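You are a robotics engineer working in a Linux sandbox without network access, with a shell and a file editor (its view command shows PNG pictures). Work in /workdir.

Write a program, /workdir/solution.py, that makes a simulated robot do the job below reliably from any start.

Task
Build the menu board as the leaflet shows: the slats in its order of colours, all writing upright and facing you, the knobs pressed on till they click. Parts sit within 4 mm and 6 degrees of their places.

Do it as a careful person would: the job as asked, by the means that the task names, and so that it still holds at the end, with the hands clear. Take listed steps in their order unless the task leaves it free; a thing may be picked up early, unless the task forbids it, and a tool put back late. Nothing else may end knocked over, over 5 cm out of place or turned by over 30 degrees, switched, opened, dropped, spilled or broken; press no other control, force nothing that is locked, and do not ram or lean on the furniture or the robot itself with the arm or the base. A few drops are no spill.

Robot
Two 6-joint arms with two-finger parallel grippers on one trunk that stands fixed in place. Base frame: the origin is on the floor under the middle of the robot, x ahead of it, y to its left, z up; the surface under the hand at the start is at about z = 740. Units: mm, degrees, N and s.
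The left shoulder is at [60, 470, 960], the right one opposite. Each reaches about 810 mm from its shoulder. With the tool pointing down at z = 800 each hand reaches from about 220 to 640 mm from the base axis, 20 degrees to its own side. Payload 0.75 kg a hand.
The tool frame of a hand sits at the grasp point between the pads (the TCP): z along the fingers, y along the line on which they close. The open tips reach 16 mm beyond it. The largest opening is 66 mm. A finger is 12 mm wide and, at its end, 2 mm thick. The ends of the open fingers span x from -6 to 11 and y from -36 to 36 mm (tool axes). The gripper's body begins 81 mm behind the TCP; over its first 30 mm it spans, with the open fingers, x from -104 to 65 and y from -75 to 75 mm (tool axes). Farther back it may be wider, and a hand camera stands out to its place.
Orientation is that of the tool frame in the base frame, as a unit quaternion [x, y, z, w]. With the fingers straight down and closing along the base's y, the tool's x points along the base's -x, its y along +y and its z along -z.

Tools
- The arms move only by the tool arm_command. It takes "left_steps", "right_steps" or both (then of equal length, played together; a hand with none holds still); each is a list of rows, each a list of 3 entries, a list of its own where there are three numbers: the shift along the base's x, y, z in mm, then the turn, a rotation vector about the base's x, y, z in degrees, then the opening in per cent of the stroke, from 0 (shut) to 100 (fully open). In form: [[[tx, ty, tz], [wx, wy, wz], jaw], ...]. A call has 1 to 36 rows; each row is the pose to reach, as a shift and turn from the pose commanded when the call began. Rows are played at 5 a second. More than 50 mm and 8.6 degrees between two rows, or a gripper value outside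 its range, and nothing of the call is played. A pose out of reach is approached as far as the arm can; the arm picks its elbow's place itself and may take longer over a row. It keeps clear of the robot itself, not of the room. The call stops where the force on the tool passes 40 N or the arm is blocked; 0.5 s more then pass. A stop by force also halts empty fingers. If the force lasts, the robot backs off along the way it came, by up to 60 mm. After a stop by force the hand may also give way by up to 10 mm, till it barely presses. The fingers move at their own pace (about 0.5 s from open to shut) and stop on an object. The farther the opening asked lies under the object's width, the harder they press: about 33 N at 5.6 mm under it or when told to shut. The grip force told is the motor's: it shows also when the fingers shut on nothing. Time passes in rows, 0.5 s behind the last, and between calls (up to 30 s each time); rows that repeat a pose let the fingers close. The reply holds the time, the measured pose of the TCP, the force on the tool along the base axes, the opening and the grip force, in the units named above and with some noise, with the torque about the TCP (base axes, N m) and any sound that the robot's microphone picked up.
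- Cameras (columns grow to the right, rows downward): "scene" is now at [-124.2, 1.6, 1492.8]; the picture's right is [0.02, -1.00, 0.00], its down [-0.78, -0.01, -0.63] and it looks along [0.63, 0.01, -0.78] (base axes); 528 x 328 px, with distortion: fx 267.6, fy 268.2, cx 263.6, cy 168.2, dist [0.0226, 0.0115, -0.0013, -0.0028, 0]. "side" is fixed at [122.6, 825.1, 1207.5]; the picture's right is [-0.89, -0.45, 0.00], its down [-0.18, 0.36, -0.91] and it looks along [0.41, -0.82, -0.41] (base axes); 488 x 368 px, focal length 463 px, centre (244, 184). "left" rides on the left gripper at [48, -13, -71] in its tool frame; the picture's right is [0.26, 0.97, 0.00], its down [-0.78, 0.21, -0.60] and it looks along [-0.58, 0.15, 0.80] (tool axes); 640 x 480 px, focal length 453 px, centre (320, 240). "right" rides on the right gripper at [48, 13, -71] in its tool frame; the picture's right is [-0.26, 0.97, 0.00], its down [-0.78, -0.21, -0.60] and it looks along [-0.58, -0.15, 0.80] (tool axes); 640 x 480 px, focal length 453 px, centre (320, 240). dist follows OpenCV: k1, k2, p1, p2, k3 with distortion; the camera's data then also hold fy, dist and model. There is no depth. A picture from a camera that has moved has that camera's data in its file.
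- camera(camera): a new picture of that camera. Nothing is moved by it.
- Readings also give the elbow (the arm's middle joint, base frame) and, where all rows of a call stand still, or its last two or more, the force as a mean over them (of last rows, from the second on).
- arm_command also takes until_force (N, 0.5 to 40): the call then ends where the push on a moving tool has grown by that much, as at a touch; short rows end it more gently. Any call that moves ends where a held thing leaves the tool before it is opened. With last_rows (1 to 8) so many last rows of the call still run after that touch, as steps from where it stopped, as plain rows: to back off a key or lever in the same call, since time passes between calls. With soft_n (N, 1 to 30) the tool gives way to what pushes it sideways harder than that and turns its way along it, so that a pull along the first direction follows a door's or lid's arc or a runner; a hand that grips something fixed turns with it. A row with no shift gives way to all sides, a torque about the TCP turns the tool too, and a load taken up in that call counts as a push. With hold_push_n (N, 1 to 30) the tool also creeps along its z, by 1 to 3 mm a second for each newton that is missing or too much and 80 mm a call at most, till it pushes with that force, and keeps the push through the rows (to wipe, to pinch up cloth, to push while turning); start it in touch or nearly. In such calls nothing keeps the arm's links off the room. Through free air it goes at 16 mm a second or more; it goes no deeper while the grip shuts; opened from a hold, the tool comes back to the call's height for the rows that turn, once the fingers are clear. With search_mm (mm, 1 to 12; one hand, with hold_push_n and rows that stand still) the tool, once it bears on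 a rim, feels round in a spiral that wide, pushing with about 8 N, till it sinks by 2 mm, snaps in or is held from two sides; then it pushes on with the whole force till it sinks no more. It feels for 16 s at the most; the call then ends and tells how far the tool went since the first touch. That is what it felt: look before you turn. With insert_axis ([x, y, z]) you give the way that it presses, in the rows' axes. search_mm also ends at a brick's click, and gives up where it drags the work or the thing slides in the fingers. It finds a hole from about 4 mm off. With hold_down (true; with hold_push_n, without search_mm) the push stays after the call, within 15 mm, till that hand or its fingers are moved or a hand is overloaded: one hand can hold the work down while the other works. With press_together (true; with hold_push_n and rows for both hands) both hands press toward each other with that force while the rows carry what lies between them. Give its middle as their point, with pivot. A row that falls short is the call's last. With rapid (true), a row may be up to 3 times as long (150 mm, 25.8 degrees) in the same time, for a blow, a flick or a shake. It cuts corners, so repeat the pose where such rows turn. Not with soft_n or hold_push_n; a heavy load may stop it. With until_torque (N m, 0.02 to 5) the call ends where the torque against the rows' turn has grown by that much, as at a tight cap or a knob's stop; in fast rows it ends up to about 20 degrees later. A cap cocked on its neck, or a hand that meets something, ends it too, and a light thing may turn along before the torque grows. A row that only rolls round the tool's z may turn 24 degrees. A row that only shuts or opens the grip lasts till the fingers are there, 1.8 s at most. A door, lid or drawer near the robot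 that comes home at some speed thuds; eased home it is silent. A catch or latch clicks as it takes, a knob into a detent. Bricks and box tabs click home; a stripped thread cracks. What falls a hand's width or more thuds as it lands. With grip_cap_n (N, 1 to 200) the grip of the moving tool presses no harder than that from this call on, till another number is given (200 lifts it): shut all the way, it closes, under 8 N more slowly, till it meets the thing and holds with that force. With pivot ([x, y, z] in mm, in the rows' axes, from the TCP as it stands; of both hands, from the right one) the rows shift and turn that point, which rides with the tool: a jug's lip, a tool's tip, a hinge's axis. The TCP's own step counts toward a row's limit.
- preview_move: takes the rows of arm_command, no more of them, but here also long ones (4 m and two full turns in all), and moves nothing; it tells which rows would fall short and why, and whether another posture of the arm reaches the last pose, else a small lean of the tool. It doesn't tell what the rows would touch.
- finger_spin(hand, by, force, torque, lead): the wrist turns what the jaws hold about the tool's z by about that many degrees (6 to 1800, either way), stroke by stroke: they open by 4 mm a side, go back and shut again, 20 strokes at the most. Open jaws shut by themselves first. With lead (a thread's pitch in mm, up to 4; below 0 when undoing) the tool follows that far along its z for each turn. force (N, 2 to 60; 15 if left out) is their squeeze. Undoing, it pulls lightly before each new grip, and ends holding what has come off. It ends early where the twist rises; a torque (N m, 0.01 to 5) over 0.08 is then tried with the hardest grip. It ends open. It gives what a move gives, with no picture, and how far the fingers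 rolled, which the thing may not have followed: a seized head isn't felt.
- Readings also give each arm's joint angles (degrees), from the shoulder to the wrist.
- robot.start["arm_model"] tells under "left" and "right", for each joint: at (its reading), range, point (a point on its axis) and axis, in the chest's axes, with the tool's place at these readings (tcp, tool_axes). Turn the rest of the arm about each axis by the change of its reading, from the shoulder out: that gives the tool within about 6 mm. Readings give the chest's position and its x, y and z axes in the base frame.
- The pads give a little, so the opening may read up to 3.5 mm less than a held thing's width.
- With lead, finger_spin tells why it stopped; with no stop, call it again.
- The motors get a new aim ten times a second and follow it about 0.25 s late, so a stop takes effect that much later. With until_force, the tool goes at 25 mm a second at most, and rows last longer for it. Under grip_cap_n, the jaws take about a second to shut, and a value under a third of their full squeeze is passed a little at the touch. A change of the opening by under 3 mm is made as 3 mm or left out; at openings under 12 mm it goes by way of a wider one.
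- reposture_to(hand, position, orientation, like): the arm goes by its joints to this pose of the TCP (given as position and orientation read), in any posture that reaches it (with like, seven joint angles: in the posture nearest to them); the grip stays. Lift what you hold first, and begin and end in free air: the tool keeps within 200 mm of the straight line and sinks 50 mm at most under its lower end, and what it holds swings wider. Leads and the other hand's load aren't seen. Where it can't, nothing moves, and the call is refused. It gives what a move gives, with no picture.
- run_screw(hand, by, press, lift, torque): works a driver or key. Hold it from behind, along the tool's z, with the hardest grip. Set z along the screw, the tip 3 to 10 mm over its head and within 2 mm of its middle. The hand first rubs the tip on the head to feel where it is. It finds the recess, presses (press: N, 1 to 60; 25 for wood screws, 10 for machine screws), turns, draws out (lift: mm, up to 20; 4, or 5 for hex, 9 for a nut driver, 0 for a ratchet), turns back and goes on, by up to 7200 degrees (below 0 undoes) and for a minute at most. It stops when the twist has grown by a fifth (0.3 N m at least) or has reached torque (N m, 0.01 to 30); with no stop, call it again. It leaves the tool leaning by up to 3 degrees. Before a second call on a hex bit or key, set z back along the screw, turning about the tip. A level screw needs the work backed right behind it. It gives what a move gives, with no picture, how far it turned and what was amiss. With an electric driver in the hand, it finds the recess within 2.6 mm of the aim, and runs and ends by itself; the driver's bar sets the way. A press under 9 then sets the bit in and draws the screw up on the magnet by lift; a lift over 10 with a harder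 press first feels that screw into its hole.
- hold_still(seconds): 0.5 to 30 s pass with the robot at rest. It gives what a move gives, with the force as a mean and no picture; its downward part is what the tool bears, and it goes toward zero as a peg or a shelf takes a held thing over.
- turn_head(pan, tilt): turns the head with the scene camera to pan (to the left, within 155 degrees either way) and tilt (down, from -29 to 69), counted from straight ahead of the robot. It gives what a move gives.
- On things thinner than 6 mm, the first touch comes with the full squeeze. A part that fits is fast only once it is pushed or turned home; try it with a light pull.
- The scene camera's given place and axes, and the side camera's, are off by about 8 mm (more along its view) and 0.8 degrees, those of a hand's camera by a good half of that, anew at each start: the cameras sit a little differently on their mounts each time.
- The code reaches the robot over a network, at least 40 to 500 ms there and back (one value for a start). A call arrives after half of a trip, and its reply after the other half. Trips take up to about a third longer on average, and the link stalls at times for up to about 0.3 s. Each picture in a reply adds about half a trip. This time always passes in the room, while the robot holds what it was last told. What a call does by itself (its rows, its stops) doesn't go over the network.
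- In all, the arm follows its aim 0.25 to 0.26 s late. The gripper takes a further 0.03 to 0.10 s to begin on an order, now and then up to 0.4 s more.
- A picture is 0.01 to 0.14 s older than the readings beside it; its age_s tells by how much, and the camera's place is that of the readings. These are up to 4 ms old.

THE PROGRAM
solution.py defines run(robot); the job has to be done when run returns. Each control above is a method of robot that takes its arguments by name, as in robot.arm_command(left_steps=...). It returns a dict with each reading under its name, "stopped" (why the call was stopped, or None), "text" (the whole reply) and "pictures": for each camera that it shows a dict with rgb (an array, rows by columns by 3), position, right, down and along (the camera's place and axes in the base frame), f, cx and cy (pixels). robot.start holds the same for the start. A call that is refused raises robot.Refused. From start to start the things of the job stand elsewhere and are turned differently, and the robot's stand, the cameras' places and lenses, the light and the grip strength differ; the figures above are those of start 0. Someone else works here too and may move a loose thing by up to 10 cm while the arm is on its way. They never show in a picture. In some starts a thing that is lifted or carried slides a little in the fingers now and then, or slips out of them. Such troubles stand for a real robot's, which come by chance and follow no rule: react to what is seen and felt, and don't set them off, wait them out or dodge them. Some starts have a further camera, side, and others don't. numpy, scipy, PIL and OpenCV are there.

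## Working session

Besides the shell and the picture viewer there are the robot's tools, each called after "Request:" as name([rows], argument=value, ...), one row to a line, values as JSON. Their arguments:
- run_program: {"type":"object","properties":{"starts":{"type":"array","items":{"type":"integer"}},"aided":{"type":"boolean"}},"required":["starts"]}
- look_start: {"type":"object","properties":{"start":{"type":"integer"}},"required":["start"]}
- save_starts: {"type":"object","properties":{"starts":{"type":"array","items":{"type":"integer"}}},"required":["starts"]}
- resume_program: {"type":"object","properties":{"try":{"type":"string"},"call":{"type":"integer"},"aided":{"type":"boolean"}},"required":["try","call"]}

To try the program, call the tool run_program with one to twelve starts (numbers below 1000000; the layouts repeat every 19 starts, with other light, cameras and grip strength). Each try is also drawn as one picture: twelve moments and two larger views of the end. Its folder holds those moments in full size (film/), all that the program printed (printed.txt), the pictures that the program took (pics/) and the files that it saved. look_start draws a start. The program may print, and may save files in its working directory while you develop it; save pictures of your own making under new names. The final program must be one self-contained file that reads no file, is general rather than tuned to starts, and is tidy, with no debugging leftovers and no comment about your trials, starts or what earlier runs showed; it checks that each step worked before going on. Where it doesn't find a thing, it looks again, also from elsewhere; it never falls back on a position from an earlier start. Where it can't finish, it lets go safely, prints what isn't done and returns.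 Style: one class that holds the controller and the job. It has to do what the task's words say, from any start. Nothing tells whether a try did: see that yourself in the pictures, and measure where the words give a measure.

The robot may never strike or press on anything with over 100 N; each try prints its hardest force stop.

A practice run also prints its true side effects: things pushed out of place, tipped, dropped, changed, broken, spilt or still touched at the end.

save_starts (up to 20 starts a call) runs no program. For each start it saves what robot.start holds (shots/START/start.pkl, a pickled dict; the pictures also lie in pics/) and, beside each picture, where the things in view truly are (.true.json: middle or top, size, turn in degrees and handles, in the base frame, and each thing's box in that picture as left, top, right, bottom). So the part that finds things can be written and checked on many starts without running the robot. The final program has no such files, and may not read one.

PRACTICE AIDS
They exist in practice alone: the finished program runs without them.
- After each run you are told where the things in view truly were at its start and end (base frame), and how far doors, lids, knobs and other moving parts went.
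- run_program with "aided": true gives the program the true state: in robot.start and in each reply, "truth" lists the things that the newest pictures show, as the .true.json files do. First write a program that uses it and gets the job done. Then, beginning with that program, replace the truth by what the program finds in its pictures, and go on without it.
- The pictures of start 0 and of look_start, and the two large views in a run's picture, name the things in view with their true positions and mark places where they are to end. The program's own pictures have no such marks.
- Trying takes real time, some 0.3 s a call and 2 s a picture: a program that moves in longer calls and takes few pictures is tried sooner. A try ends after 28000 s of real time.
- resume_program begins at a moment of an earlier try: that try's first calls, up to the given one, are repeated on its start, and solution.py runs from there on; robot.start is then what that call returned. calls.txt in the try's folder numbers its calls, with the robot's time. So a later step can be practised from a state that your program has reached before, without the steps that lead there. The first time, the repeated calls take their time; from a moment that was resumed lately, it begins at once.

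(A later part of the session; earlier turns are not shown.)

View /workdir/dev/a.png

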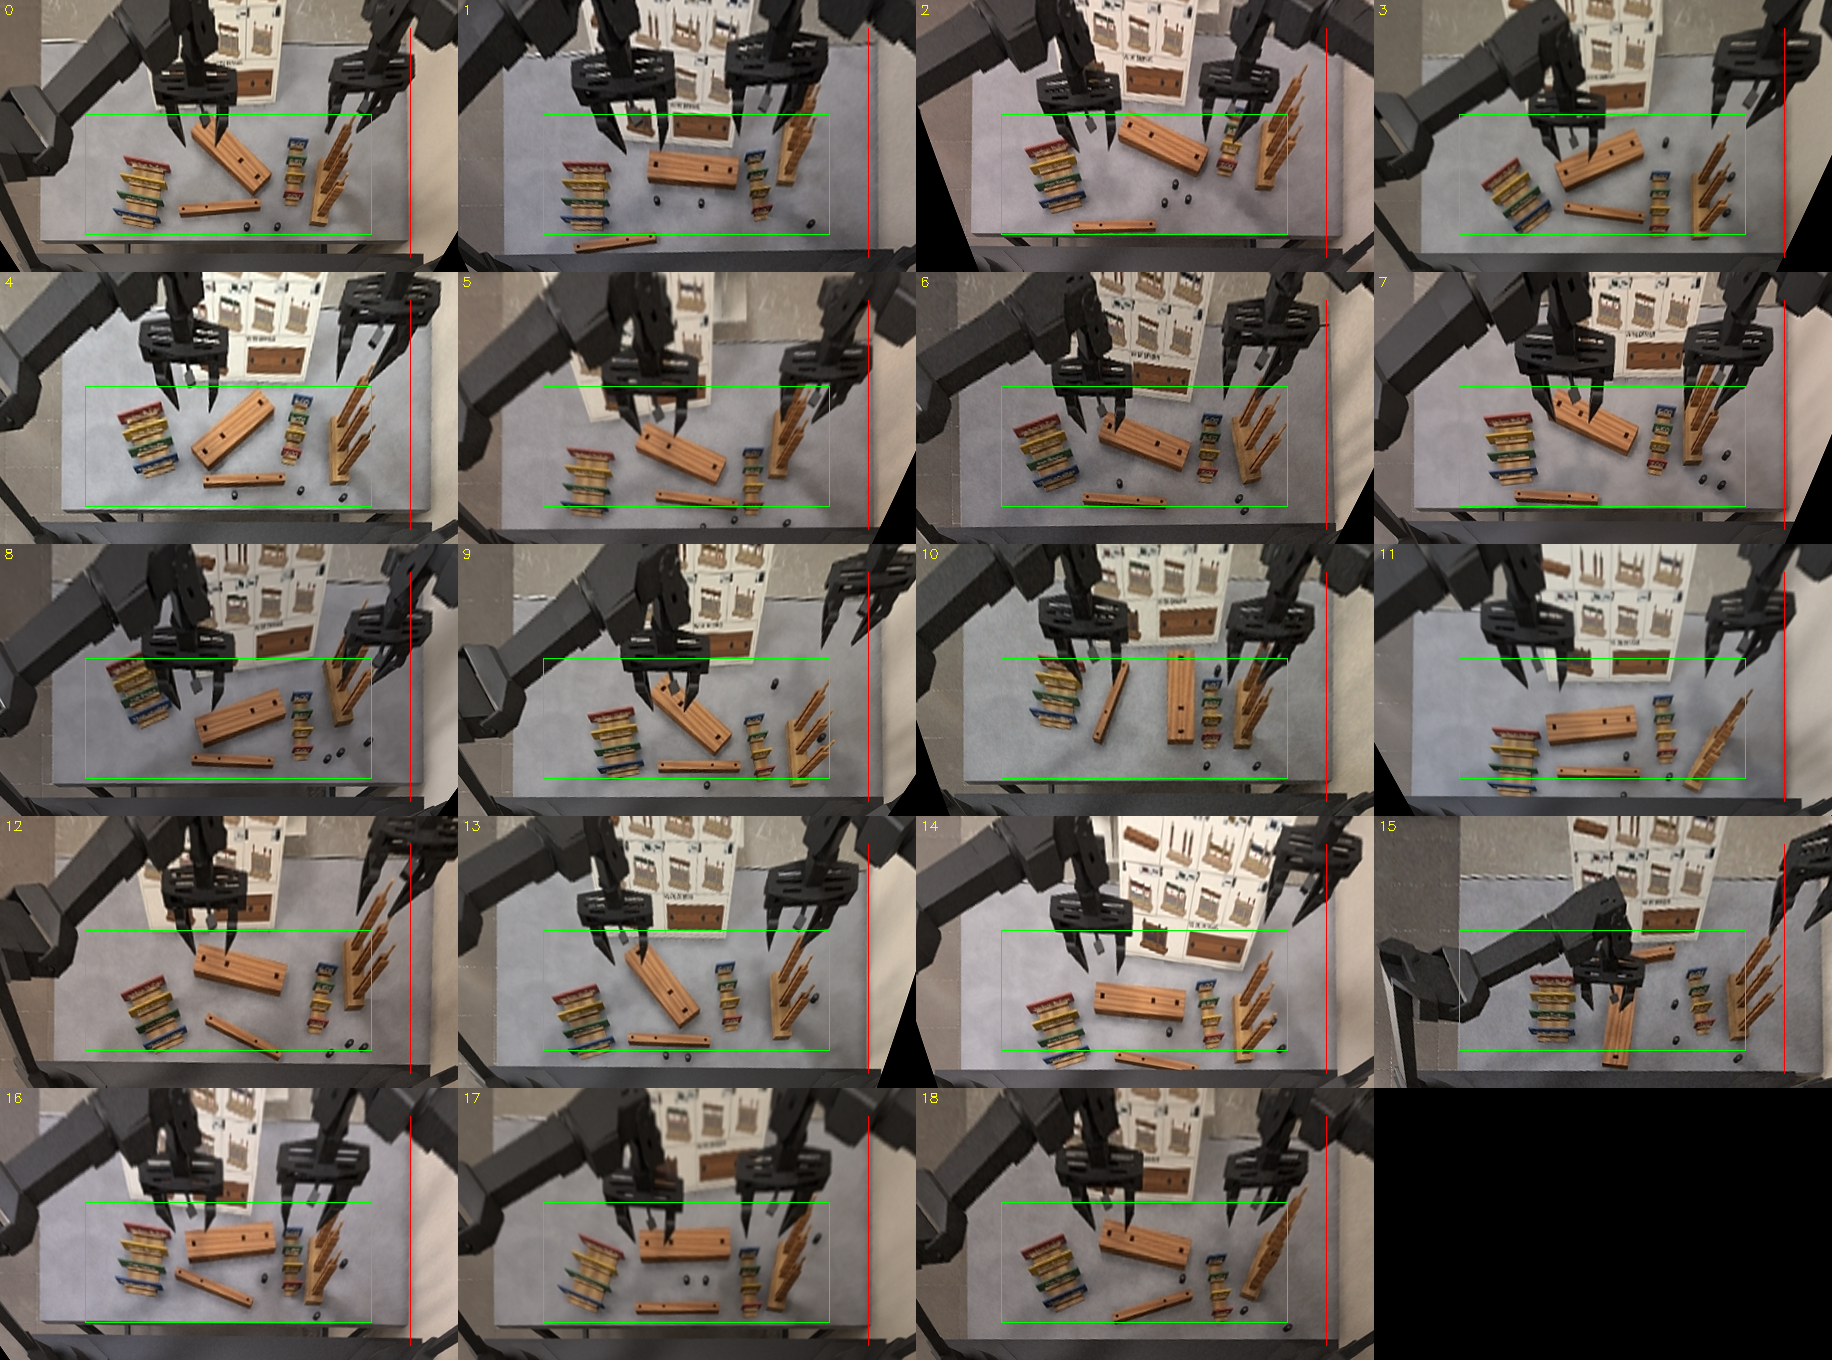

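```bash
cd /workdir; ls; ls src dev runs; wc -l src/* dev/*.py; cat src/a_geo.py
```

```text
dev
pics
runs
shots
solution.py
src
start0
dev:
a.png
b.png
ba.py
base.py
build.py
c.png
cal0.pkl
cal3.pkl
cal6.pkl
e1.py
e2.py
fing.pkl
geo.py
harness.py
kin.py
mount0.pkl
mount3.pkl
mount6.pkl
o0.txt
o3.txt
o6.txt
replay.py
shapes.py
sheet.py
t1.py
t10.py
t11.py
t12.py
t13.py
t2.py
t3.py
t4.py
t5.py
t6.py
t7.py
t8.py
t9.py

runs:
002_start0
003_start0
004_start0
004_start3
004_start6
005_start1
006_start0
006_start3
007_start14
007_start7

src:
a_geo.py
b_est.py
c_move.py
  380 src/a_geo.py
  202 src/b_est.py
  177 src/c_move.py
   52 dev/ba.py
   39 dev/base.py
    8 dev/build.py
   39 dev/e1.py
   66 dev/e2.py
  164 dev/geo.py
  103 dev/harness.py
   15 dev/kin.py
    6 dev/replay.py
   77 dev/shapes.py
   18 dev/sheet.py
   14 dev/t1.py
   33 dev/t10.py
   26 dev/t11.py
   44 dev/t12.py
   15 dev/t13.py
   11 dev/t2.py
    7 dev/t3.py
   39 dev/t4.py
    7 dev/t5.py
   20 dev/t6.py
   16 dev/t7.py
   22 dev/t8.py
   13 dev/t9.py
 1613 total
"""Builds the menu board: foot, three posts, four pairs of slats, top rail and three knobs.

The parts' known shapes are fitted to the outlines in the pictures. One Kalman filter holds the parts' places together
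with the errors of both arms and of the cameras, so every picture also calibrates the robot. Moves are planned against
these estimates and corrected for the joints' friction. Lengths are in mm, angles in radians unless a name says otherwise.
"""
import itertools
from types import SimpleNamespace as Record

import cv2
import numpy as np
from scipy.sparse.csgraph import dijkstra
from scipy.spatial import ConvexHull
from scipy.spatial.distance import cdist
from scipy.spatial.transform import Rotation

DEG = np.pi / 180
X, Y, Z = np.eye(3)
TABLE = 740.0
WOOD, YELLOW, BLUE, RED, GREEN, COLOURED, DARK, PLAIN = range(8)
COLOURS = {YELLOW: "yellow", BLUE: "blue", RED: "red", GREEN: "green"}
HOLES = (-124.0, 45.0, 124.0)


# ---------------------------------------------------------------- frames

def rot(vector):
    return Rotation.from_rotvec(vector).as_matrix()


def rotvec(R):
    return Rotation.from_matrix(R).as_rotvec()


def frame(p=(0, 0, 0), R=np.eye(3)):
    """Homogeneous frame(s); p and R may be stacks."""
    p = np.asarray(p, float)
    T = np.zeros(np.broadcast_shapes(p.shape[:-1], R.shape[:-2]) + (4, 4))
    T[..., :3, :3], T[..., :3, 3], T[..., 3, 3] = R, p, 1
    return T


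def turn(axis, angle):
    return frame(R=rot(np.multiply.outer(angle, axis)))


def inv(T):
    R = np.swapaxes(T[..., :3, :3], -1, -2)
    return frame(-(R @ T[..., :3, 3:])[..., 0], R)


def apply(T, points):
    return np.asarray(points, float) @ np.swapaxes(T[..., :3, :3], -1, -2) + T[..., None, :3, 3]


def adjoint(T):
    """Takes a small shift and turn in T's own axes to a twist about the base origin."""
    R = T[:3, :3]
    return np.block([[R, np.cross(T[:3, 3], R.T).T], [np.zeros((3, 3)), R]])


def apart(A, B):
    """Distance and angle between two frames."""
    return np.linalg.norm(A[:3, 3] - B[:3, 3]), np.linalg.norm(rotvec(A[:3, :3] @ B[:3, :3].T))


def between(A, B, share):
    """Frames on the straight way from A to B."""
    share = np.asarray(share, float)[:, None]
    return frame(A[:3, 3] + share * (B - A)[:3, 3], rot(share * rotvec(B[:3, :3] @ A[:3, :3].T)) @ A[:3, :3])


def heading(T):
    return np.arctan2(T[1, 0], T[0, 0])


def wrap(angle):
    return (angle + np.pi) % (2 * np.pi) - np.pi


def spread(shift, degrees):
    """Standard deviations of a pose along and about its own axes."""
    return np.r_[np.broadcast_to(shift, 3), np.broadcast_to(degrees, 3) * DEG]


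# ---------------------------------------------------------------- shapes

def solid(points, paint):
    points = np.array(points, float)
    hull = ConvexHull(points)
    faces = hull.equations
    edges = [(*np.delete(hull.simplices[f], k), f, g) for f, near in enumerate(hull.neighbors)
             for k, g in enumerate(near) if g > f and faces[f, :3] @ faces[g, :3] < 0.99999]
    middle = (points.min(0) + points.max(0)) / 2
    return Record(points=points, faces=faces, edges=np.array(edges), planes=np.unique(faces.round(6), axis=0), paint=paint,
                  middle=middle, half=points.max(0) - middle, radius=np.linalg.norm(points - middle, axis=1).max())


def box(x, y, z, paint, bevel=0.0):
    corners = np.array(list(itertools.product(x, y, z)), float)
    if bevel:
        inward = np.sign(corners.mean(0) - corners) * bevel
        corners = np.vstack([corners + inward * axes for axes in 1 - np.eye(3)])
    return solid(corners, paint)


def round_solid(profile, paint, x=0.0):
    angles = np.arange(16) * np.pi / 8
    return solid([(x + r * np.cos(a), r * np.sin(a), z) for r, z in profile for a in angles], paint)


def slat_rack(half_width):
    ribs = [box((-half_width, half_width), (y - 11.65, y + 11.65), (5, 15.2), WOOD) for y in (-90, -30, 30, 90)]
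    return [box((-half_width, half_width), (-115, 115), (0, 5), WOOD)] + ribs


def shape(kind, paint=None):
    """The convex solids of a thing in its own frame: x along its length, z up, the writing towards -y."""
    if kind == "foot":
        return [box((-150, 150), (-45, 45), (-15, 15), WOOD, 1.5)] + [box((x - 6.7, x + 6.7), (-9.5, 9.5), (15, 15.05), DARK) for x in HOLES]
    if kind == "rail":
        return [box((-140, 140), (-14, 14), (-13, 13), WOOD, 0.4)] + [round_solid([(5.2, 13), (5.2, 13.05)], DARK, x) for x in HOLES]
    if kind == "post":
        cheek = ((12, -73), (12, 55.8), (5.5, 55.8), (3.75, 49.8), (3.75, -73))
        return [solid([(x, side * y, z) for x in (-12, 12) for y, z in cheek], WOOD) for side in (-1, 1)] + [
            box((-5.5, 5.5), (-3.75, 3.75), (-73, 55.8), WOOD), round_solid([(4, 55.8), (4, 91), (2.5, 93)], WOOD),
            box((-6, 6), (-9, 9), (-93, -73), WOOD)]
    if kind == "knob":
        return [round_solid([(10.35, -13), (10.35, -2.7)], DARK), round_solid([(10.35, -2.7), (11.25, 3.2), (9.4, 10), (3, 12.6)], DARK)]
    if kind in ("dish", "price"):
        half = 77.5 if kind == "dish" else 32.5
        return [box((-half, half), (-3, 3), (-16, 16), paint)]
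    if kind == "post rack":
        return [box((-28, 28), (-110, 110), (0, 26), WOOD)]
    return slat_rack(54.2 if kind == "dish rack" else 22.5)


def finger_shapes(gap):
    """Both fingers in the tool frame: a wedge each, and the bulge at its root."""
    wedge = [(x, y, 17.5) for x in (-1.4, 8.6) for y in (0.05, 1.75)] + [(-21.9, 5.75, -40), (-21.9, 26.9, -40), (24.85, 5.75, -40), (20.15, 26.9, -40)]
    bulge = [(x, y, z) for x, z in ((24, -40), (27, -45), (27, -52), (20, -62), (-24, -62), (-24, -40)) for y in (5.5, 42)]
    return [solid([(x, side * (gap / 2 + y), z) for x, y, z in points], paint)
            for side in (-1, 1) for points, paint in ((wedge, DARK), (bulge, PLAIN))]


def chain(start, end):
    """Overlapping balls (x, y, z, radius) from one ball to another."""
    start, end = np.array(start, float), np.array(end, float)
    length, balls, share = np.linalg.norm((end - start)[:3]), [end], 0.0
    while share < 1:
        balls.append(start + share * (end - start))
        share += max(1.1 * balls[-1][3], 3.5) / length
    return balls


def gripper_balls(gap, side):
    """The gripper with its two cameras, as balls in the tool frame."""
    finger = sum((chain((x, 1.2, 15.5, 1.6), root) for x, root in (
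        (0, (-17, 10, -40, 5.5)), (0, (-17, 22, -40, 5.5)), (7.2, (20, 10, -40, 5.5)), (7.2, (16, 22, -40, 5.5)), (3.6, (1.5, 16, -40, 11)))), [])
    finger = np.array(finger + chain((-14, 15, -51, 12), (16, 15, -51, 12)) + chain((-13, 31, -53, 12), (15, 31, -53, 12))) + (0, gap / 2, 0, 0)
    half = chain((-9, 0, -78, 16), (-9, 60, -78, 16)) + chain((9, 0, -78, 16), (9, 60, -78, 16)) + chain((-82, 7, -106, 23), (-30, 5, -125, 15))
    body = chain((-6, 0, -112, 34), (-6, 0, -200, 38)) + chain((54, 13 * side, -73, 15), (20, 0, -97, 7))
    return np.vstack([np.vstack([finger, half]) * (1, mirror, 1, 1) for mirror in (-1, 1)] + body)


def thing_balls(solids):
    """Balls along the edges of the box round a thing."""
    points = np.vstack([body.points for body in solids])
    corners = np.array(list(itertools.product(*zip(points.min(0), points.max(0)))))
    lines = [np.linspace(a, b, int(np.abs(a - b).max() / 9) + 2) for a, b in itertools.combinations(corners, 2) if (a != b).sum() == 1]
    return np.pad(np.unique(np.vstack(lines), axis=0), ((0, 0), (0, 1)), constant_values=1)


def carried(T, balls):
    """The balls, given in the frame(s) T, in the room."""
    centres = apply(T, balls[:, :3])
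    return np.concatenate([centres, np.broadcast_to(balls[:, 3:], centres.shape[:-1] + (1,))], -1)


# ---------------------------------------------------------------- pictures

def ramp(value, low, high):
    return np.clip((value - low) / (high - low), 0, 1)


def colour_cast(rgb):
    """Log colour ratios of the commonest near-grey, which is the table's."""
    pixels = cv2.GaussianBlur(rgb.astype(np.float32), (0, 0), 1.5)[::3, ::3].reshape(-1, 3) + 4
    ratios = np.log(pixels[:, ::2] / pixels[:, 1:2])[pixels.mean(1) > 60]
    grey = np.zeros(2)
    for radius in (0.25, 0.12, 0.07, 0.07):
        near = np.linalg.norm(ratios - grey, axis=1) < radius
        if near.any():
            grey = np.median(ratios[near], axis=0)
    return grey


def paint_maps(rgb, grey):
    """For each paint, how much each pixel looks like it."""
    image = cv2.GaussianBlur(rgb.astype(np.float32), (0, 0), 0.8) + 4
    u = np.log(image[..., 0] / image[..., 1]) - np.float32(grey[0])
    v = np.log(image[..., 2] / image[..., 1]) - np.float32(grey[1])
    light = image.mean(2)
    strength, hue = np.hypot(u, v) * ramp(light, 10, 34), np.degrees(np.arctan2(v, u))
    bands = ((-51, 18, 0.2, 0.36), (-80, 11, 0.4, 0.6), (125, 35, 0.08, 0.2), (-8, 22, 0.25, 0.45), (-135, 32, 0.15, 0.3))
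    maps = [ramp(np.abs((hue - middle + 180) % 360 - 180), half + 4, half - 4) * ramp(strength, low, high) for middle, half, low, high in bands]
    return np.stack(maps + [np.max(maps[1:], axis=0), -np.log(light) / 0.7]).astype(np.float32)


def project(view, points):
    """Pixels and depths of points."""
    local = (points - view.T[:3, 3]) @ view.T[:3, :3]
    x, y = np.moveaxis(local[..., :2] / np.maximum(local[..., 2:], 1.0), -1, 0)
    if view.dist is not None:
        k1, k2, p1, p2, k3 = view.dist
        r2 = np.minimum(x * x + y * y, 3)
        gain = 1 + r2 * (k1 + r2 * (k2 + r2 * k3))
        x, y = x * gain + 2 * p1 * x * y + p2 * (r2 + 2 * x * x), y * gain + p1 * (r2 + 2 * y * y) + 2 * p2 * x * y
    return np.stack([x, y], -1) * view.f + view.centre, local[..., 2]


def pixel_motion(view, points):
    """How the points' pixels move under a twist about the base origin, (n, 2, 6)."""
    local = (points - view.T[:3, 3]) @ view.T[:3, :3]
    slope = (view.T[:3, :2].T - (local[:, :2] / local[:, 2:])[:, :, None] * view.T[:3, 2]) * (view.f / local[:, 2:])[:, :, None]
    return np.concatenate([slope, np.cross(points[:, None], slope)], 2)


def in_picture(view, px, depth, border=5):
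    return (depth > 20) & (px >= border).all(-1) & (px < np.array(view.size) - border).all(-1)


def cast(eye, rays, placed):
    """Distance (in ray lengths) and index of the first solid that each ray meets."""
    nearest, which = np.full(len(rays), np.inf), np.full(len(rays), -1)
    unit = rays / np.linalg.norm(rays, axis=1, keepdims=True)
    for k, (body, T) in enumerate(placed):
        origin = (eye - T[:3, 3]) @ T[:3, :3]
        towards = T[:3, :3] @ (body.middle - origin)
        i = np.flatnonzero(towards @ towards - np.maximum(unit @ towards, 0) ** 2 < body.radius ** 2)
        if len(i):
            slope = rays[i] @ (T[:3, :3] @ body.planes[:, :3].T)
            t = -(body.planes[:, :3] @ origin + body.planes[:, 3]) / np.where(np.abs(slope) < 1e-9, 1e-9, slope)
            enter, leave = np.where(slope < 0, t, -np.inf).max(1), np.where(slope >= 0, t, np.inf).min(1)
            hit = (enter < leave) & (enter > 0) & (enter < nearest[i])
            nearest[i[hit]], which[i[hit]] = enter[hit], k
    return nearest, which


def behind_balls(eye, points, balls, beyond=0.0):
    """Which points are covered by one of the balls (x, y, z, radius) that lies less than `beyond` past them."""
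    rays = points - eye
    length = np.linalg.norm(rays, axis=-1, keepdims=True)
    towards = balls[:, :3] - eye
    along = (rays / length) @ towards.T
    return (((towards ** 2).sum(1) - along ** 2 < balls[:, 3] ** 2) & (along > 0) & (along < length + beyond)).any(-1)


def some(edges, chosen):
    return Record(**{name: value[chosen] for name, value in vars(edges).items()})


def outline(view, placed, spacing):
    """Points, `spacing` pixels apart, on the visible outlines where a solid stands against another paint."""
    eye, rows = view.T[:3, 3], [np.zeros((0, 7))]
    for k, (body, T) in enumerate(placed):
        facing = body.faces[:, :3] @ ((eye - T[:3, 3]) @ T[:3, :3]) + body.faces[:, 3] > 0
        rim = body.edges[facing[body.edges[:, 2]] != facing[body.edges[:, 3]]]
        if body.paint == PLAIN or not len(rim):
            continue
        corners = apply(T, body.points) - eye
        a, b = corners[rim[:, 0]], corners[rim[:, 1]]
        side = np.cross(a, b)
        size = np.linalg.norm(side, axis=1) + 1e-9
        pixels = view.f[0] * size / np.linalg.norm(a + b, axis=1) * 2 / np.maximum((a + b) @ view.T[:3, 2] / 2, 40)
        count = (pixels / spacing + np.arange(len(rim)) * 0.618 % 1).astype(int)
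        i = np.repeat(np.arange(len(rim)), count)
        share = (np.arange(len(i)) - (np.cumsum(count) - count)[i] + 0.5) / count[i]
        side *= (-np.sign(side @ (corners.mean(0))) / size)[:, None]
        rows.append(np.column_stack([eye + a[i] + share[:, None] * (b - a)[i], side[i], np.full(len(i), k)]))
    rows = np.vstack(rows)
    px, depth = project(view, rows[:, :3])
    shown = in_picture(view, px, depth)
    rows, depth = rows[shown], depth[shown]
    points, side, index = rows[:, :3], rows[:, 3:6], rows[:, 6].astype(int)
    normal = side @ view.T[:3, :2]
    normal /= np.linalg.norm(normal, axis=1, keepdims=True)
    pixel = side * (depth / view.f[0])[:, None]
    paints = np.array([body.paint for body, _ in placed] + [-1])
    _, inner = cast(eye, points - 1.5 * pixel - eye, placed)
    distance, outer = cast(eye, points + 3 * pixel - eye, placed)
    edges = Record(points=points, normal=normal, solid=index, paint=paints[index], depth=depth)
    return some(edges, (inner == index) & (distance > 0.97) & (paints[outer] != paints[index]))


def contrast(view, edges, px, width):
    """How much more of its paint lies just inside than just outside of each outline point, for stacks of trial pixels."""
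    def paint_at(where):
        column, row = (np.clip(where[..., k] + 0.5, 0, view.size[k] - 1).astype(int) for k in (0, 1))
        return view.maps[edges.paint, row, column]
    return np.clip(paint_at(px - width * edges.normal) - paint_at(px + width * edges.normal), -0.5, 1)


def edge_offsets(view, edges, px, reach):
    """How far along its normal, within `reach` pixels, each outline point finds its edge; nan where there is none."""
    def sample(image, where):
        where = where.astype(np.float32)
        return cv2.remap(image, where[..., 0], where[..., 1], cv2.INTER_LINEAR, borderMode=cv2.BORDER_REPLICATE)
    span = np.ceil(reach.max()) + 4
    steps = np.arange(-span, span + 0.1, 0.5)
    line = px[:, None] + steps[:, None] * edges.normal[:, None]
    profile = np.zeros(line.shape[:2], np.float32)
    for paint in np.unique(edges.paint):
        profile[edges.paint == paint] = sample(view.maps[paint], line[edges.paint == paint])
    broad, sharp = np.zeros_like(profile), np.zeros_like(profile)
    broad[:, 4:-4], sharp[:, 2:-2] = profile[:, :-8] - profile[:, 8:], profile[:, :-4] - profile[:, 4:]
    share = steps / reach[:, None]
    best = ((np.minimum(broad, 1) + 0.5 * np.minimum(sharp, 1)) * (1 - 0.3 * share ** 2) * (np.abs(share) <= 1)).argmax(1).clip(7, len(steps) - 8)
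    each = np.arange(len(best))
    window = line[each[:, None], best[:, None] + np.arange(-5, 6)]
    tangent = edges.normal[:, None, ::-1] * (1, -1)
    colours = sum(sample(view.rgb, window + k * tangent) for k in (-1.5, 0, 1.5)) / 3
    change = colours[:, :2].mean(1) - colours[:, -2:].mean(1)
    slope = np.einsum("nkc,nc->nk", colours[:, :-1] - colours[:, 1:], change)
    slope = np.maximum(slope - 0.35 * slope.max(1, keepdims=True), 0)
    offset = steps[best] + 0.5 * (slope @ (np.arange(10) - 4.5)) / (slope.sum(1) + 1e-6)
    return np.where((broad[each, best] > 0.4) & (np.linalg.norm(change, axis=1) > 8), offset, np.nan)


# ---------------------------------------------------------------- arms

UPPER_ARM, FOREARM, HAND = 305.9, 300.0, 199.8
CROOK = np.arctan2(60, 300)
LOWEST = np.array([-150, -95, 22, -170, 18, -171]) * DEG
HIGHEST = np.array([150, 67, 155, 170, 121, 171]) * DEG
SWEEP = np.array([520, 480, 380, 220, 220, 110])  # mm that the gripper goes per radian of each joint
PARKED = np.array([0, -25, 110, 0, 85, 0]) * DEG


def forward(q, stretch=(0, 0)):
    """For joint angles (n, 6): the tool frames, and a point on and the direction of each joint's axis, from the shoulder."""
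    links = ((Z, 0 * Z), (Y, (UPPER_ARM + stretch[0]) * np.array([np.sin(CROOK), 0, np.cos(CROOK)])),
             (Y, (FOREARM + stretch[1]) * Z), (Z, 0 * Z), (Y, 0 * Z), (Z, HAND * Z))
    R, p, points, axes = np.eye(3), np.zeros((len(q), 3)), [], []
    for angle, (axis, link) in zip(q.T, links):
        R = R @ rot(angle[:, None] * axis)
        points.append(p)
        axes.append(R @ axis)
        p = p + R @ link
    return frame(p, R), np.stack(points, 1), np.stack(axes, 1)


def inverse(T, stretch=(0, 0)):
    """Joint angles, elbow up, for tool frames (n, 4, 4) given from the shoulder; out of reach, the arm is straight."""
    upper, fore = UPPER_ARM + stretch[0], FOREARM + stretch[1]
    wrist = T[:, :3, 3] - HAND * T[:, :3, 2]
    waist, far = np.arctan2(wrist[:, 1], wrist[:, 0]), np.linalg.norm(wrist, axis=1)
    slope = np.arccos(wrist[:, 2] / far)
    raised = slope - np.arccos(np.clip((upper ** 2 + far ** 2 - fore ** 2) / (2 * upper * far), -1, 1)) - CROOK
    lowered = slope + np.arccos(np.clip((fore ** 2 + far ** 2 - upper ** 2) / (2 * fore * far), -1, 1))
    M = rot(-lowered[:, None] * Y) @ rot(-waist[:, None] * Z) @ T[:, :3, :3]
    return np.column_stack([waist, raised, lowered - raised, np.arctan2(M[:, 1, 2], M[:, 0, 2]),
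                            np.arccos(np.clip(M[:, 2, 2], -1, 1)), np.arctan2(M[:, 2, 1], -M[:, 2, 0])])


def weight_levers(q):
    """The lever (in metres) of the hand's weight about each joint."""
    T, points, axes = forward(q)
    return -np.cross(axes, apply(T, [(-10, 0, -120)]) - points)[..., 2] / 1000


def slack(q):
    """The angle left to the nearest joint limit."""
    return np.minimum(q - LOWEST, HIGHEST - q).min(-1)


class Failed(Exception):
    """A step did not work."""
```

```bash
cd /workdir; cat src/b_est.py
```

```text
class MenuBoard:
    """The controller and the job."""

    def __init__(self, robot):
        self.robot = robot
        self.reading = robot.start
        self.x, self.P = np.zeros(0), np.zeros((0, 0))
        self.things, self.greys = [], {}
        self.random = np.random.default_rng(0)
        self.scene = self.node("scene", None, np.eye(4), spread((6, 6, 12), 0.8))
        self.left, self.right = self.hands = [self.make_hand(name) for name in ("left", "right")]

    # ------------------------------------------------------------ estimates

    def node(self, kind, parent, pose, sigma, **more):
        """A frame that rides on `parent`, with its own errors among the filter's unknowns."""
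        n = len(self.x)
        self.x, self.P = np.pad(self.x, (0, len(sigma))), np.pad(self.P, (0, len(sigma)))
        node = Record(kind=kind, parent=parent, pose=pose, slot=slice(n, len(self.x)), **more)
        self.loosen(node, sigma)
        return node

    def make_hand(self, name):
        shoulder = np.add(self.reading["chest position"], self.reading["arm_model"][name]["point"][1])
        hand = Record(name=name, shoulder=frame(shoulder), side=1 if name == "right" else -1, load=None, mounts=[], jaw=100.0)
        hand.base = self.node("base", None, hand.shoulder, spread(5, (0.5, 0.5, 0.1)))
        joint_errors = np.r_[np.array([1.2, 1.2, 1.5, 3, 3, 3, 0.1, 2, 2, 4, 4, 1]) * DEG, 1.5, 1.5]
        hand.arm = self.node("arm", hand.base, None, joint_errors, hand=hand)
        hand.tool = self.node("tool", hand.arm, np.eye(4), self.WANDER, solids=[], hand=hand)
        hand.camera = self.node("camera", hand.tool, np.eye(4), spread((4.5, 4.5, 7), 0.5))
        hand.command, hand.way = self.read_pose(hand), np.zeros(6)
        hand.drag = np.array([[0, -0.3, -0.5, 0, 0, 0], [0.25, 0.6, 0.45, 0.12, 0.1, 0.3], [0, -1, -0.3, -0.5, -0.5, 0]]).T * DEG
        hand.drag_doubt = np.array([np.diag(np.square([0.6, 0.12, 1.0]))] * 6)
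        hand.q, hand.gap = self.read_joints(hand), self.reading[name + "_finger_gap"]
        return hand

    WANDER = spread(0.6, 0.13)

    def loosen(self, node, sigma):
        self.P[node.slot, node.slot] += np.diag(np.square(sigma))

    def attach(self, thing, parent, pose, sigma):
        """From now on the thing rides on `parent` (None: the room) at `pose`."""
        thing.parent, thing.pose = parent, pose
        self.x[thing.slot] = self.P[thing.slot] = self.P[:, thing.slot] = 0
        self.loosen(thing, sigma)

    def add(self, kind, parent, pose, sigma, paint=None):
        thing = self.node(kind, parent, pose, sigma, solids=shape(kind, paint), paint=paint)
        self.things.append(thing)
        return thing

    def locate(self, node, x):
        """The node's frame in the room, and its twist per unknown."""
        if node is None:
            return np.eye(4), np.zeros((6, len(x)))
        T, J = self.locate(node.parent, x)
        error = x[node.slot]
        if node.kind == "arm":
            q = node.hand.q[None]
            levers = weight_levers(q + error[:6])[0]
            tool, points, axes = (value[0] for value in forward(q + error[:6] + error[6:12] * levers, error[12:]))
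            twists = np.c_[np.cross(points, axes), axes]
            lengths = np.c_[np.diff(points[1:4], axis=0) / FOREARM, np.zeros((2, 3))]
            J[:, node.slot] = adjoint(T) @ np.vstack([twists, twists * levers[:, None], lengths]).T
            return T @ tool, J
        T = T @ node.pose
        J[:, node.slot] = adjoint(T @ frame(error[:3]))
        return T @ frame(error[:3], rot(error[3:])), J

    def where(self, node):
        return self.locate(node, self.x)[0]

    def doubt(self, thing, other):
        """The largest standard deviation, in mm, of the thing's corners against another node."""
        (T, J), (_, K) = self.locate(thing, self.x), self.locate(other, self.x)
        corners = apply(T, np.vstack([body.points for body in thing.solids])[::3])
        motion = np.concatenate([np.broadcast_to(np.eye(3), (len(corners), 3, 3)), np.cross(corners[:, None], np.eye(3))], 2)
        return np.sqrt(np.einsum("nij,jk,nik->ni", motion, (J - K) @ self.P @ (J - K).T, motion).max())

    def read_pose(self, hand):
        return frame(self.reading[hand.name + "_position"], Rotation.from_quat(self.reading[hand.name + "_orientation"]).as_matrix())

    def read_joints(self, hand):
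        return inverse(inv(hand.shoulder) @ self.read_pose(hand)[None])[0]

    def moved_to(self, hand, q):
        """Takes new joint readings. What the arm's model leaves unexplained fades with the way gone."""
        keep = np.exp(-0.02 - np.linalg.norm((q - hand.q) / (np.array([15, 15, 15, 40, 40, 40]) * DEG)))
        slot = hand.tool.slot
        self.x[slot] *= keep
        self.P[slot] *= keep
        self.P[:, slot] *= keep
        self.loosen(hand.tool, self.WANDER * np.sqrt(1 - keep ** 2))
        hand.q = q

    # ------------------------------------------------------------ seeing

    def picture(self, hand=None):
        """A new picture from a hand's camera or, with no hand, from the head's."""
        name = hand.name if hand else "scene"
        data = self.robot.camera(camera=name)["pictures"][name]
        told = frame(data["position"], Rotation.from_matrix(np.column_stack([data["right"], data["down"], data["along"]])).as_matrix())
        if hand:
            hand.mounts.append(inv(self.read_pose(hand)) @ told)
            mount = np.median(hand.mounts, axis=0)
            hand.camera.pose = frame(mount[:3, 3], Rotation.from_matrix(mount[:3, :3]).as_matrix())
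            self.moved_to(hand, inverse(inv(hand.shoulder) @ (told @ inv(hand.camera.pose))[None])[0])
            hand.tool.solids = finger_shapes(hand.gap)
        else:
            self.scene.pose = told
        self.greys.setdefault(name, []).append(colour_cast(data["rgb"]))
        camera = hand.camera if hand else self.scene
        return Record(hand=hand, camera=camera, T=self.where(camera), size=data["rgb"].shape[1::-1], rgb=data["rgb"].astype(np.float32),
                      f=np.array([data["f"], data.get("fy", data["f"])]), centre=np.array([data["cx"], data["cy"]]) - 0.5, dist=data.get("dist"),
                      maps=paint_maps(data["rgb"], np.median(self.greys[name], axis=0)), spacing=6 if hand else 2.5, matched={})

    def expected_edges(self, view, things, x):
        """The outline points that these things should show, each in its thing's frame."""
        view.T = self.locate(view.camera, x)[0]
        everything = self.things + [view.hand.tool] * bool(view.hand)
        frames = [self.locate(thing, x)[0] for thing in everything]
        placed = [(body, T) for thing, T in zip(everything, frames) for body in thing.solids]
        owners = np.array([k for k, thing in enumerate(everything) for _ in thing.solids], int)
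        wanted = np.array([next((i for i, other in enumerate(things) if other is thing), -1) for thing in everything], int)
        edges = outline(view, placed, view.spacing)
        owner = owners[edges.solid]
        edges.owner = wanted[owner]
        edges.local = np.einsum("nj,nji->ni", edges.points - np.array(frames)[owner, :3, 3], np.array(frames)[owner, :3, :3])
        return some(edges, (edges.owner >= 0) & ~self.hidden_by_robot(view, edges.points))

    def hidden_by_robot(self, view, points):
        balls = [self.arm_balls(hand, hand.q[None])[0] for hand in self.hands if hand is not view.hand]
        return behind_balls(view.T[:3, 3], points, np.vstack(balls) + (0, 0, 0, 2.5), 150)

    def predict(self, view, things, edges, x):
        """The outline points' pixels, and how they move per unknown, (n, 2, unknowns)."""
        view.T, camera = self.locate(view.camera, x)
        px, motion = np.zeros((len(edges.owner), 2)), np.zeros((len(edges.owner), 2, len(x)))
        for k in np.unique(edges.owner):
            T, J = self.locate(things[k], x)
            points = apply(T, edges.local[edges.owner == k])
            px[edges.owner == k], motion[edges.owner == k] = project(view, points)[0], pixel_motion(view, points) @ (J - camera)
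        return px, motion

    def line_up(self, view, things, edges):
        """A first guess for the unknowns: the best contrast on a grid along the three most doubtful directions."""
        edges = some(edges, slice(None, None, len(edges.owner) // 120 + 1))
        px, motion = self.predict(view, things, edges, self.x)
        A = np.einsum("ni,nij->nj", edges.normal, motion)
        power, modes = np.linalg.eigh(A @ self.P @ A.T)
        directions = self.P @ A.T @ modes[:, -3:] / np.sqrt(np.maximum(power[-3:], 1e-9))
        pixels = np.sqrt(np.maximum(power[-3:], 0) / len(A))
        step = max(view.spacing / 2, np.prod(6 * pixels + 1) ** (1 / 3) / 32)
        trials = np.array(list(itertools.product(*(np.linspace(-3, 3, 2 * int(3 * p / step) + 1) * (3 * p > step) for p in pixels))))
        trials = trials[(trials ** 2).sum(1) < 14]
        moved = px.astype(np.float32) + (trials @ (motion @ directions).reshape(-1, 3).T).reshape(len(trials), -1, 2).astype(np.float32)
        score = contrast(view, edges, moved, 1.2 * step).mean(1) - 0.004 * (trials ** 2).sum(1)
        return self.x + directions @ trials[score.argmax()]

    def match(self, view, things):
        """Fits the things' outlines to the picture, and learns from those that then lie on their edges."""
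        edges = self.expected_edges(view, things, self.x)
        if len(edges.owner) < 10:
            return
        x, trusted = self.line_up(view, things, edges), np.ones(len(things), bool)
        for stage, reach in enumerate((12, 9, 6, 4, 3, 3, 3)):
            if stage in (0, 3):
                edges = self.expected_edges(view, things, x)
                if len(edges.owner) < 10:
                    return
            px, motion = self.predict(view, things, edges, x)
            A = np.einsum("ni,nij->nj", edges.normal, motion)
            noise = np.hypot(0.4, 0.15 * view.f[0] / edges.depth)
            reach = max(3, reach * view.spacing / 6)
            offset = edge_offsets(view, edges, px, np.minimum(reach, 3 + 3 * np.sqrt(((A @ self.P) * A).sum(1))))
            count = np.bincount(edges.owner, minlength=len(things))
            if stage == 5:
                good = np.bincount(edges.owner, np.abs(offset) < 0.3 + 2 * noise, len(things))
                trusted = (good >= 10) & (good >= 0.6 * count)
                view.matched.update({id(thing): (good[k], count[k], trusted[k]) for k, thing in enumerate(things)})
            use = ~np.isnan(offset) & trusted[edges.owner]
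            A, share, scale = A[use], np.minimum(1, 30 / count[edges.owner[use]]), np.maximum(noise[use], (reach - 2) / 3)
            target = offset[use] + A @ (x - self.x)
            for _ in range(3):
                weight = share / scale ** 2 / (1 + ((target - A @ (x - self.x)) / (1.5 * scale)) ** 2)
                P = np.linalg.solve(np.eye(len(x)) + self.P @ (A.T * weight) @ A, self.P)
                x = self.x + P @ (A.T @ (weight * target))
        self.x, self.P = x, (P + P.T) / 2
        view.T = self.where(view.camera)

    def saw(self, view, thing):
        return view.matched.get(id(thing), (0, 0, False))[2]

    def study(self, view):
        """Matches all things in the picture together, then singly those that didn't fit."""
        self.match(view, self.things)
        for thing in self.things:
            if view.matched.get(id(thing), (0, 11))[1] > 10 and not self.saw(view, thing):
                self.match(view, [thing])
        return view
```

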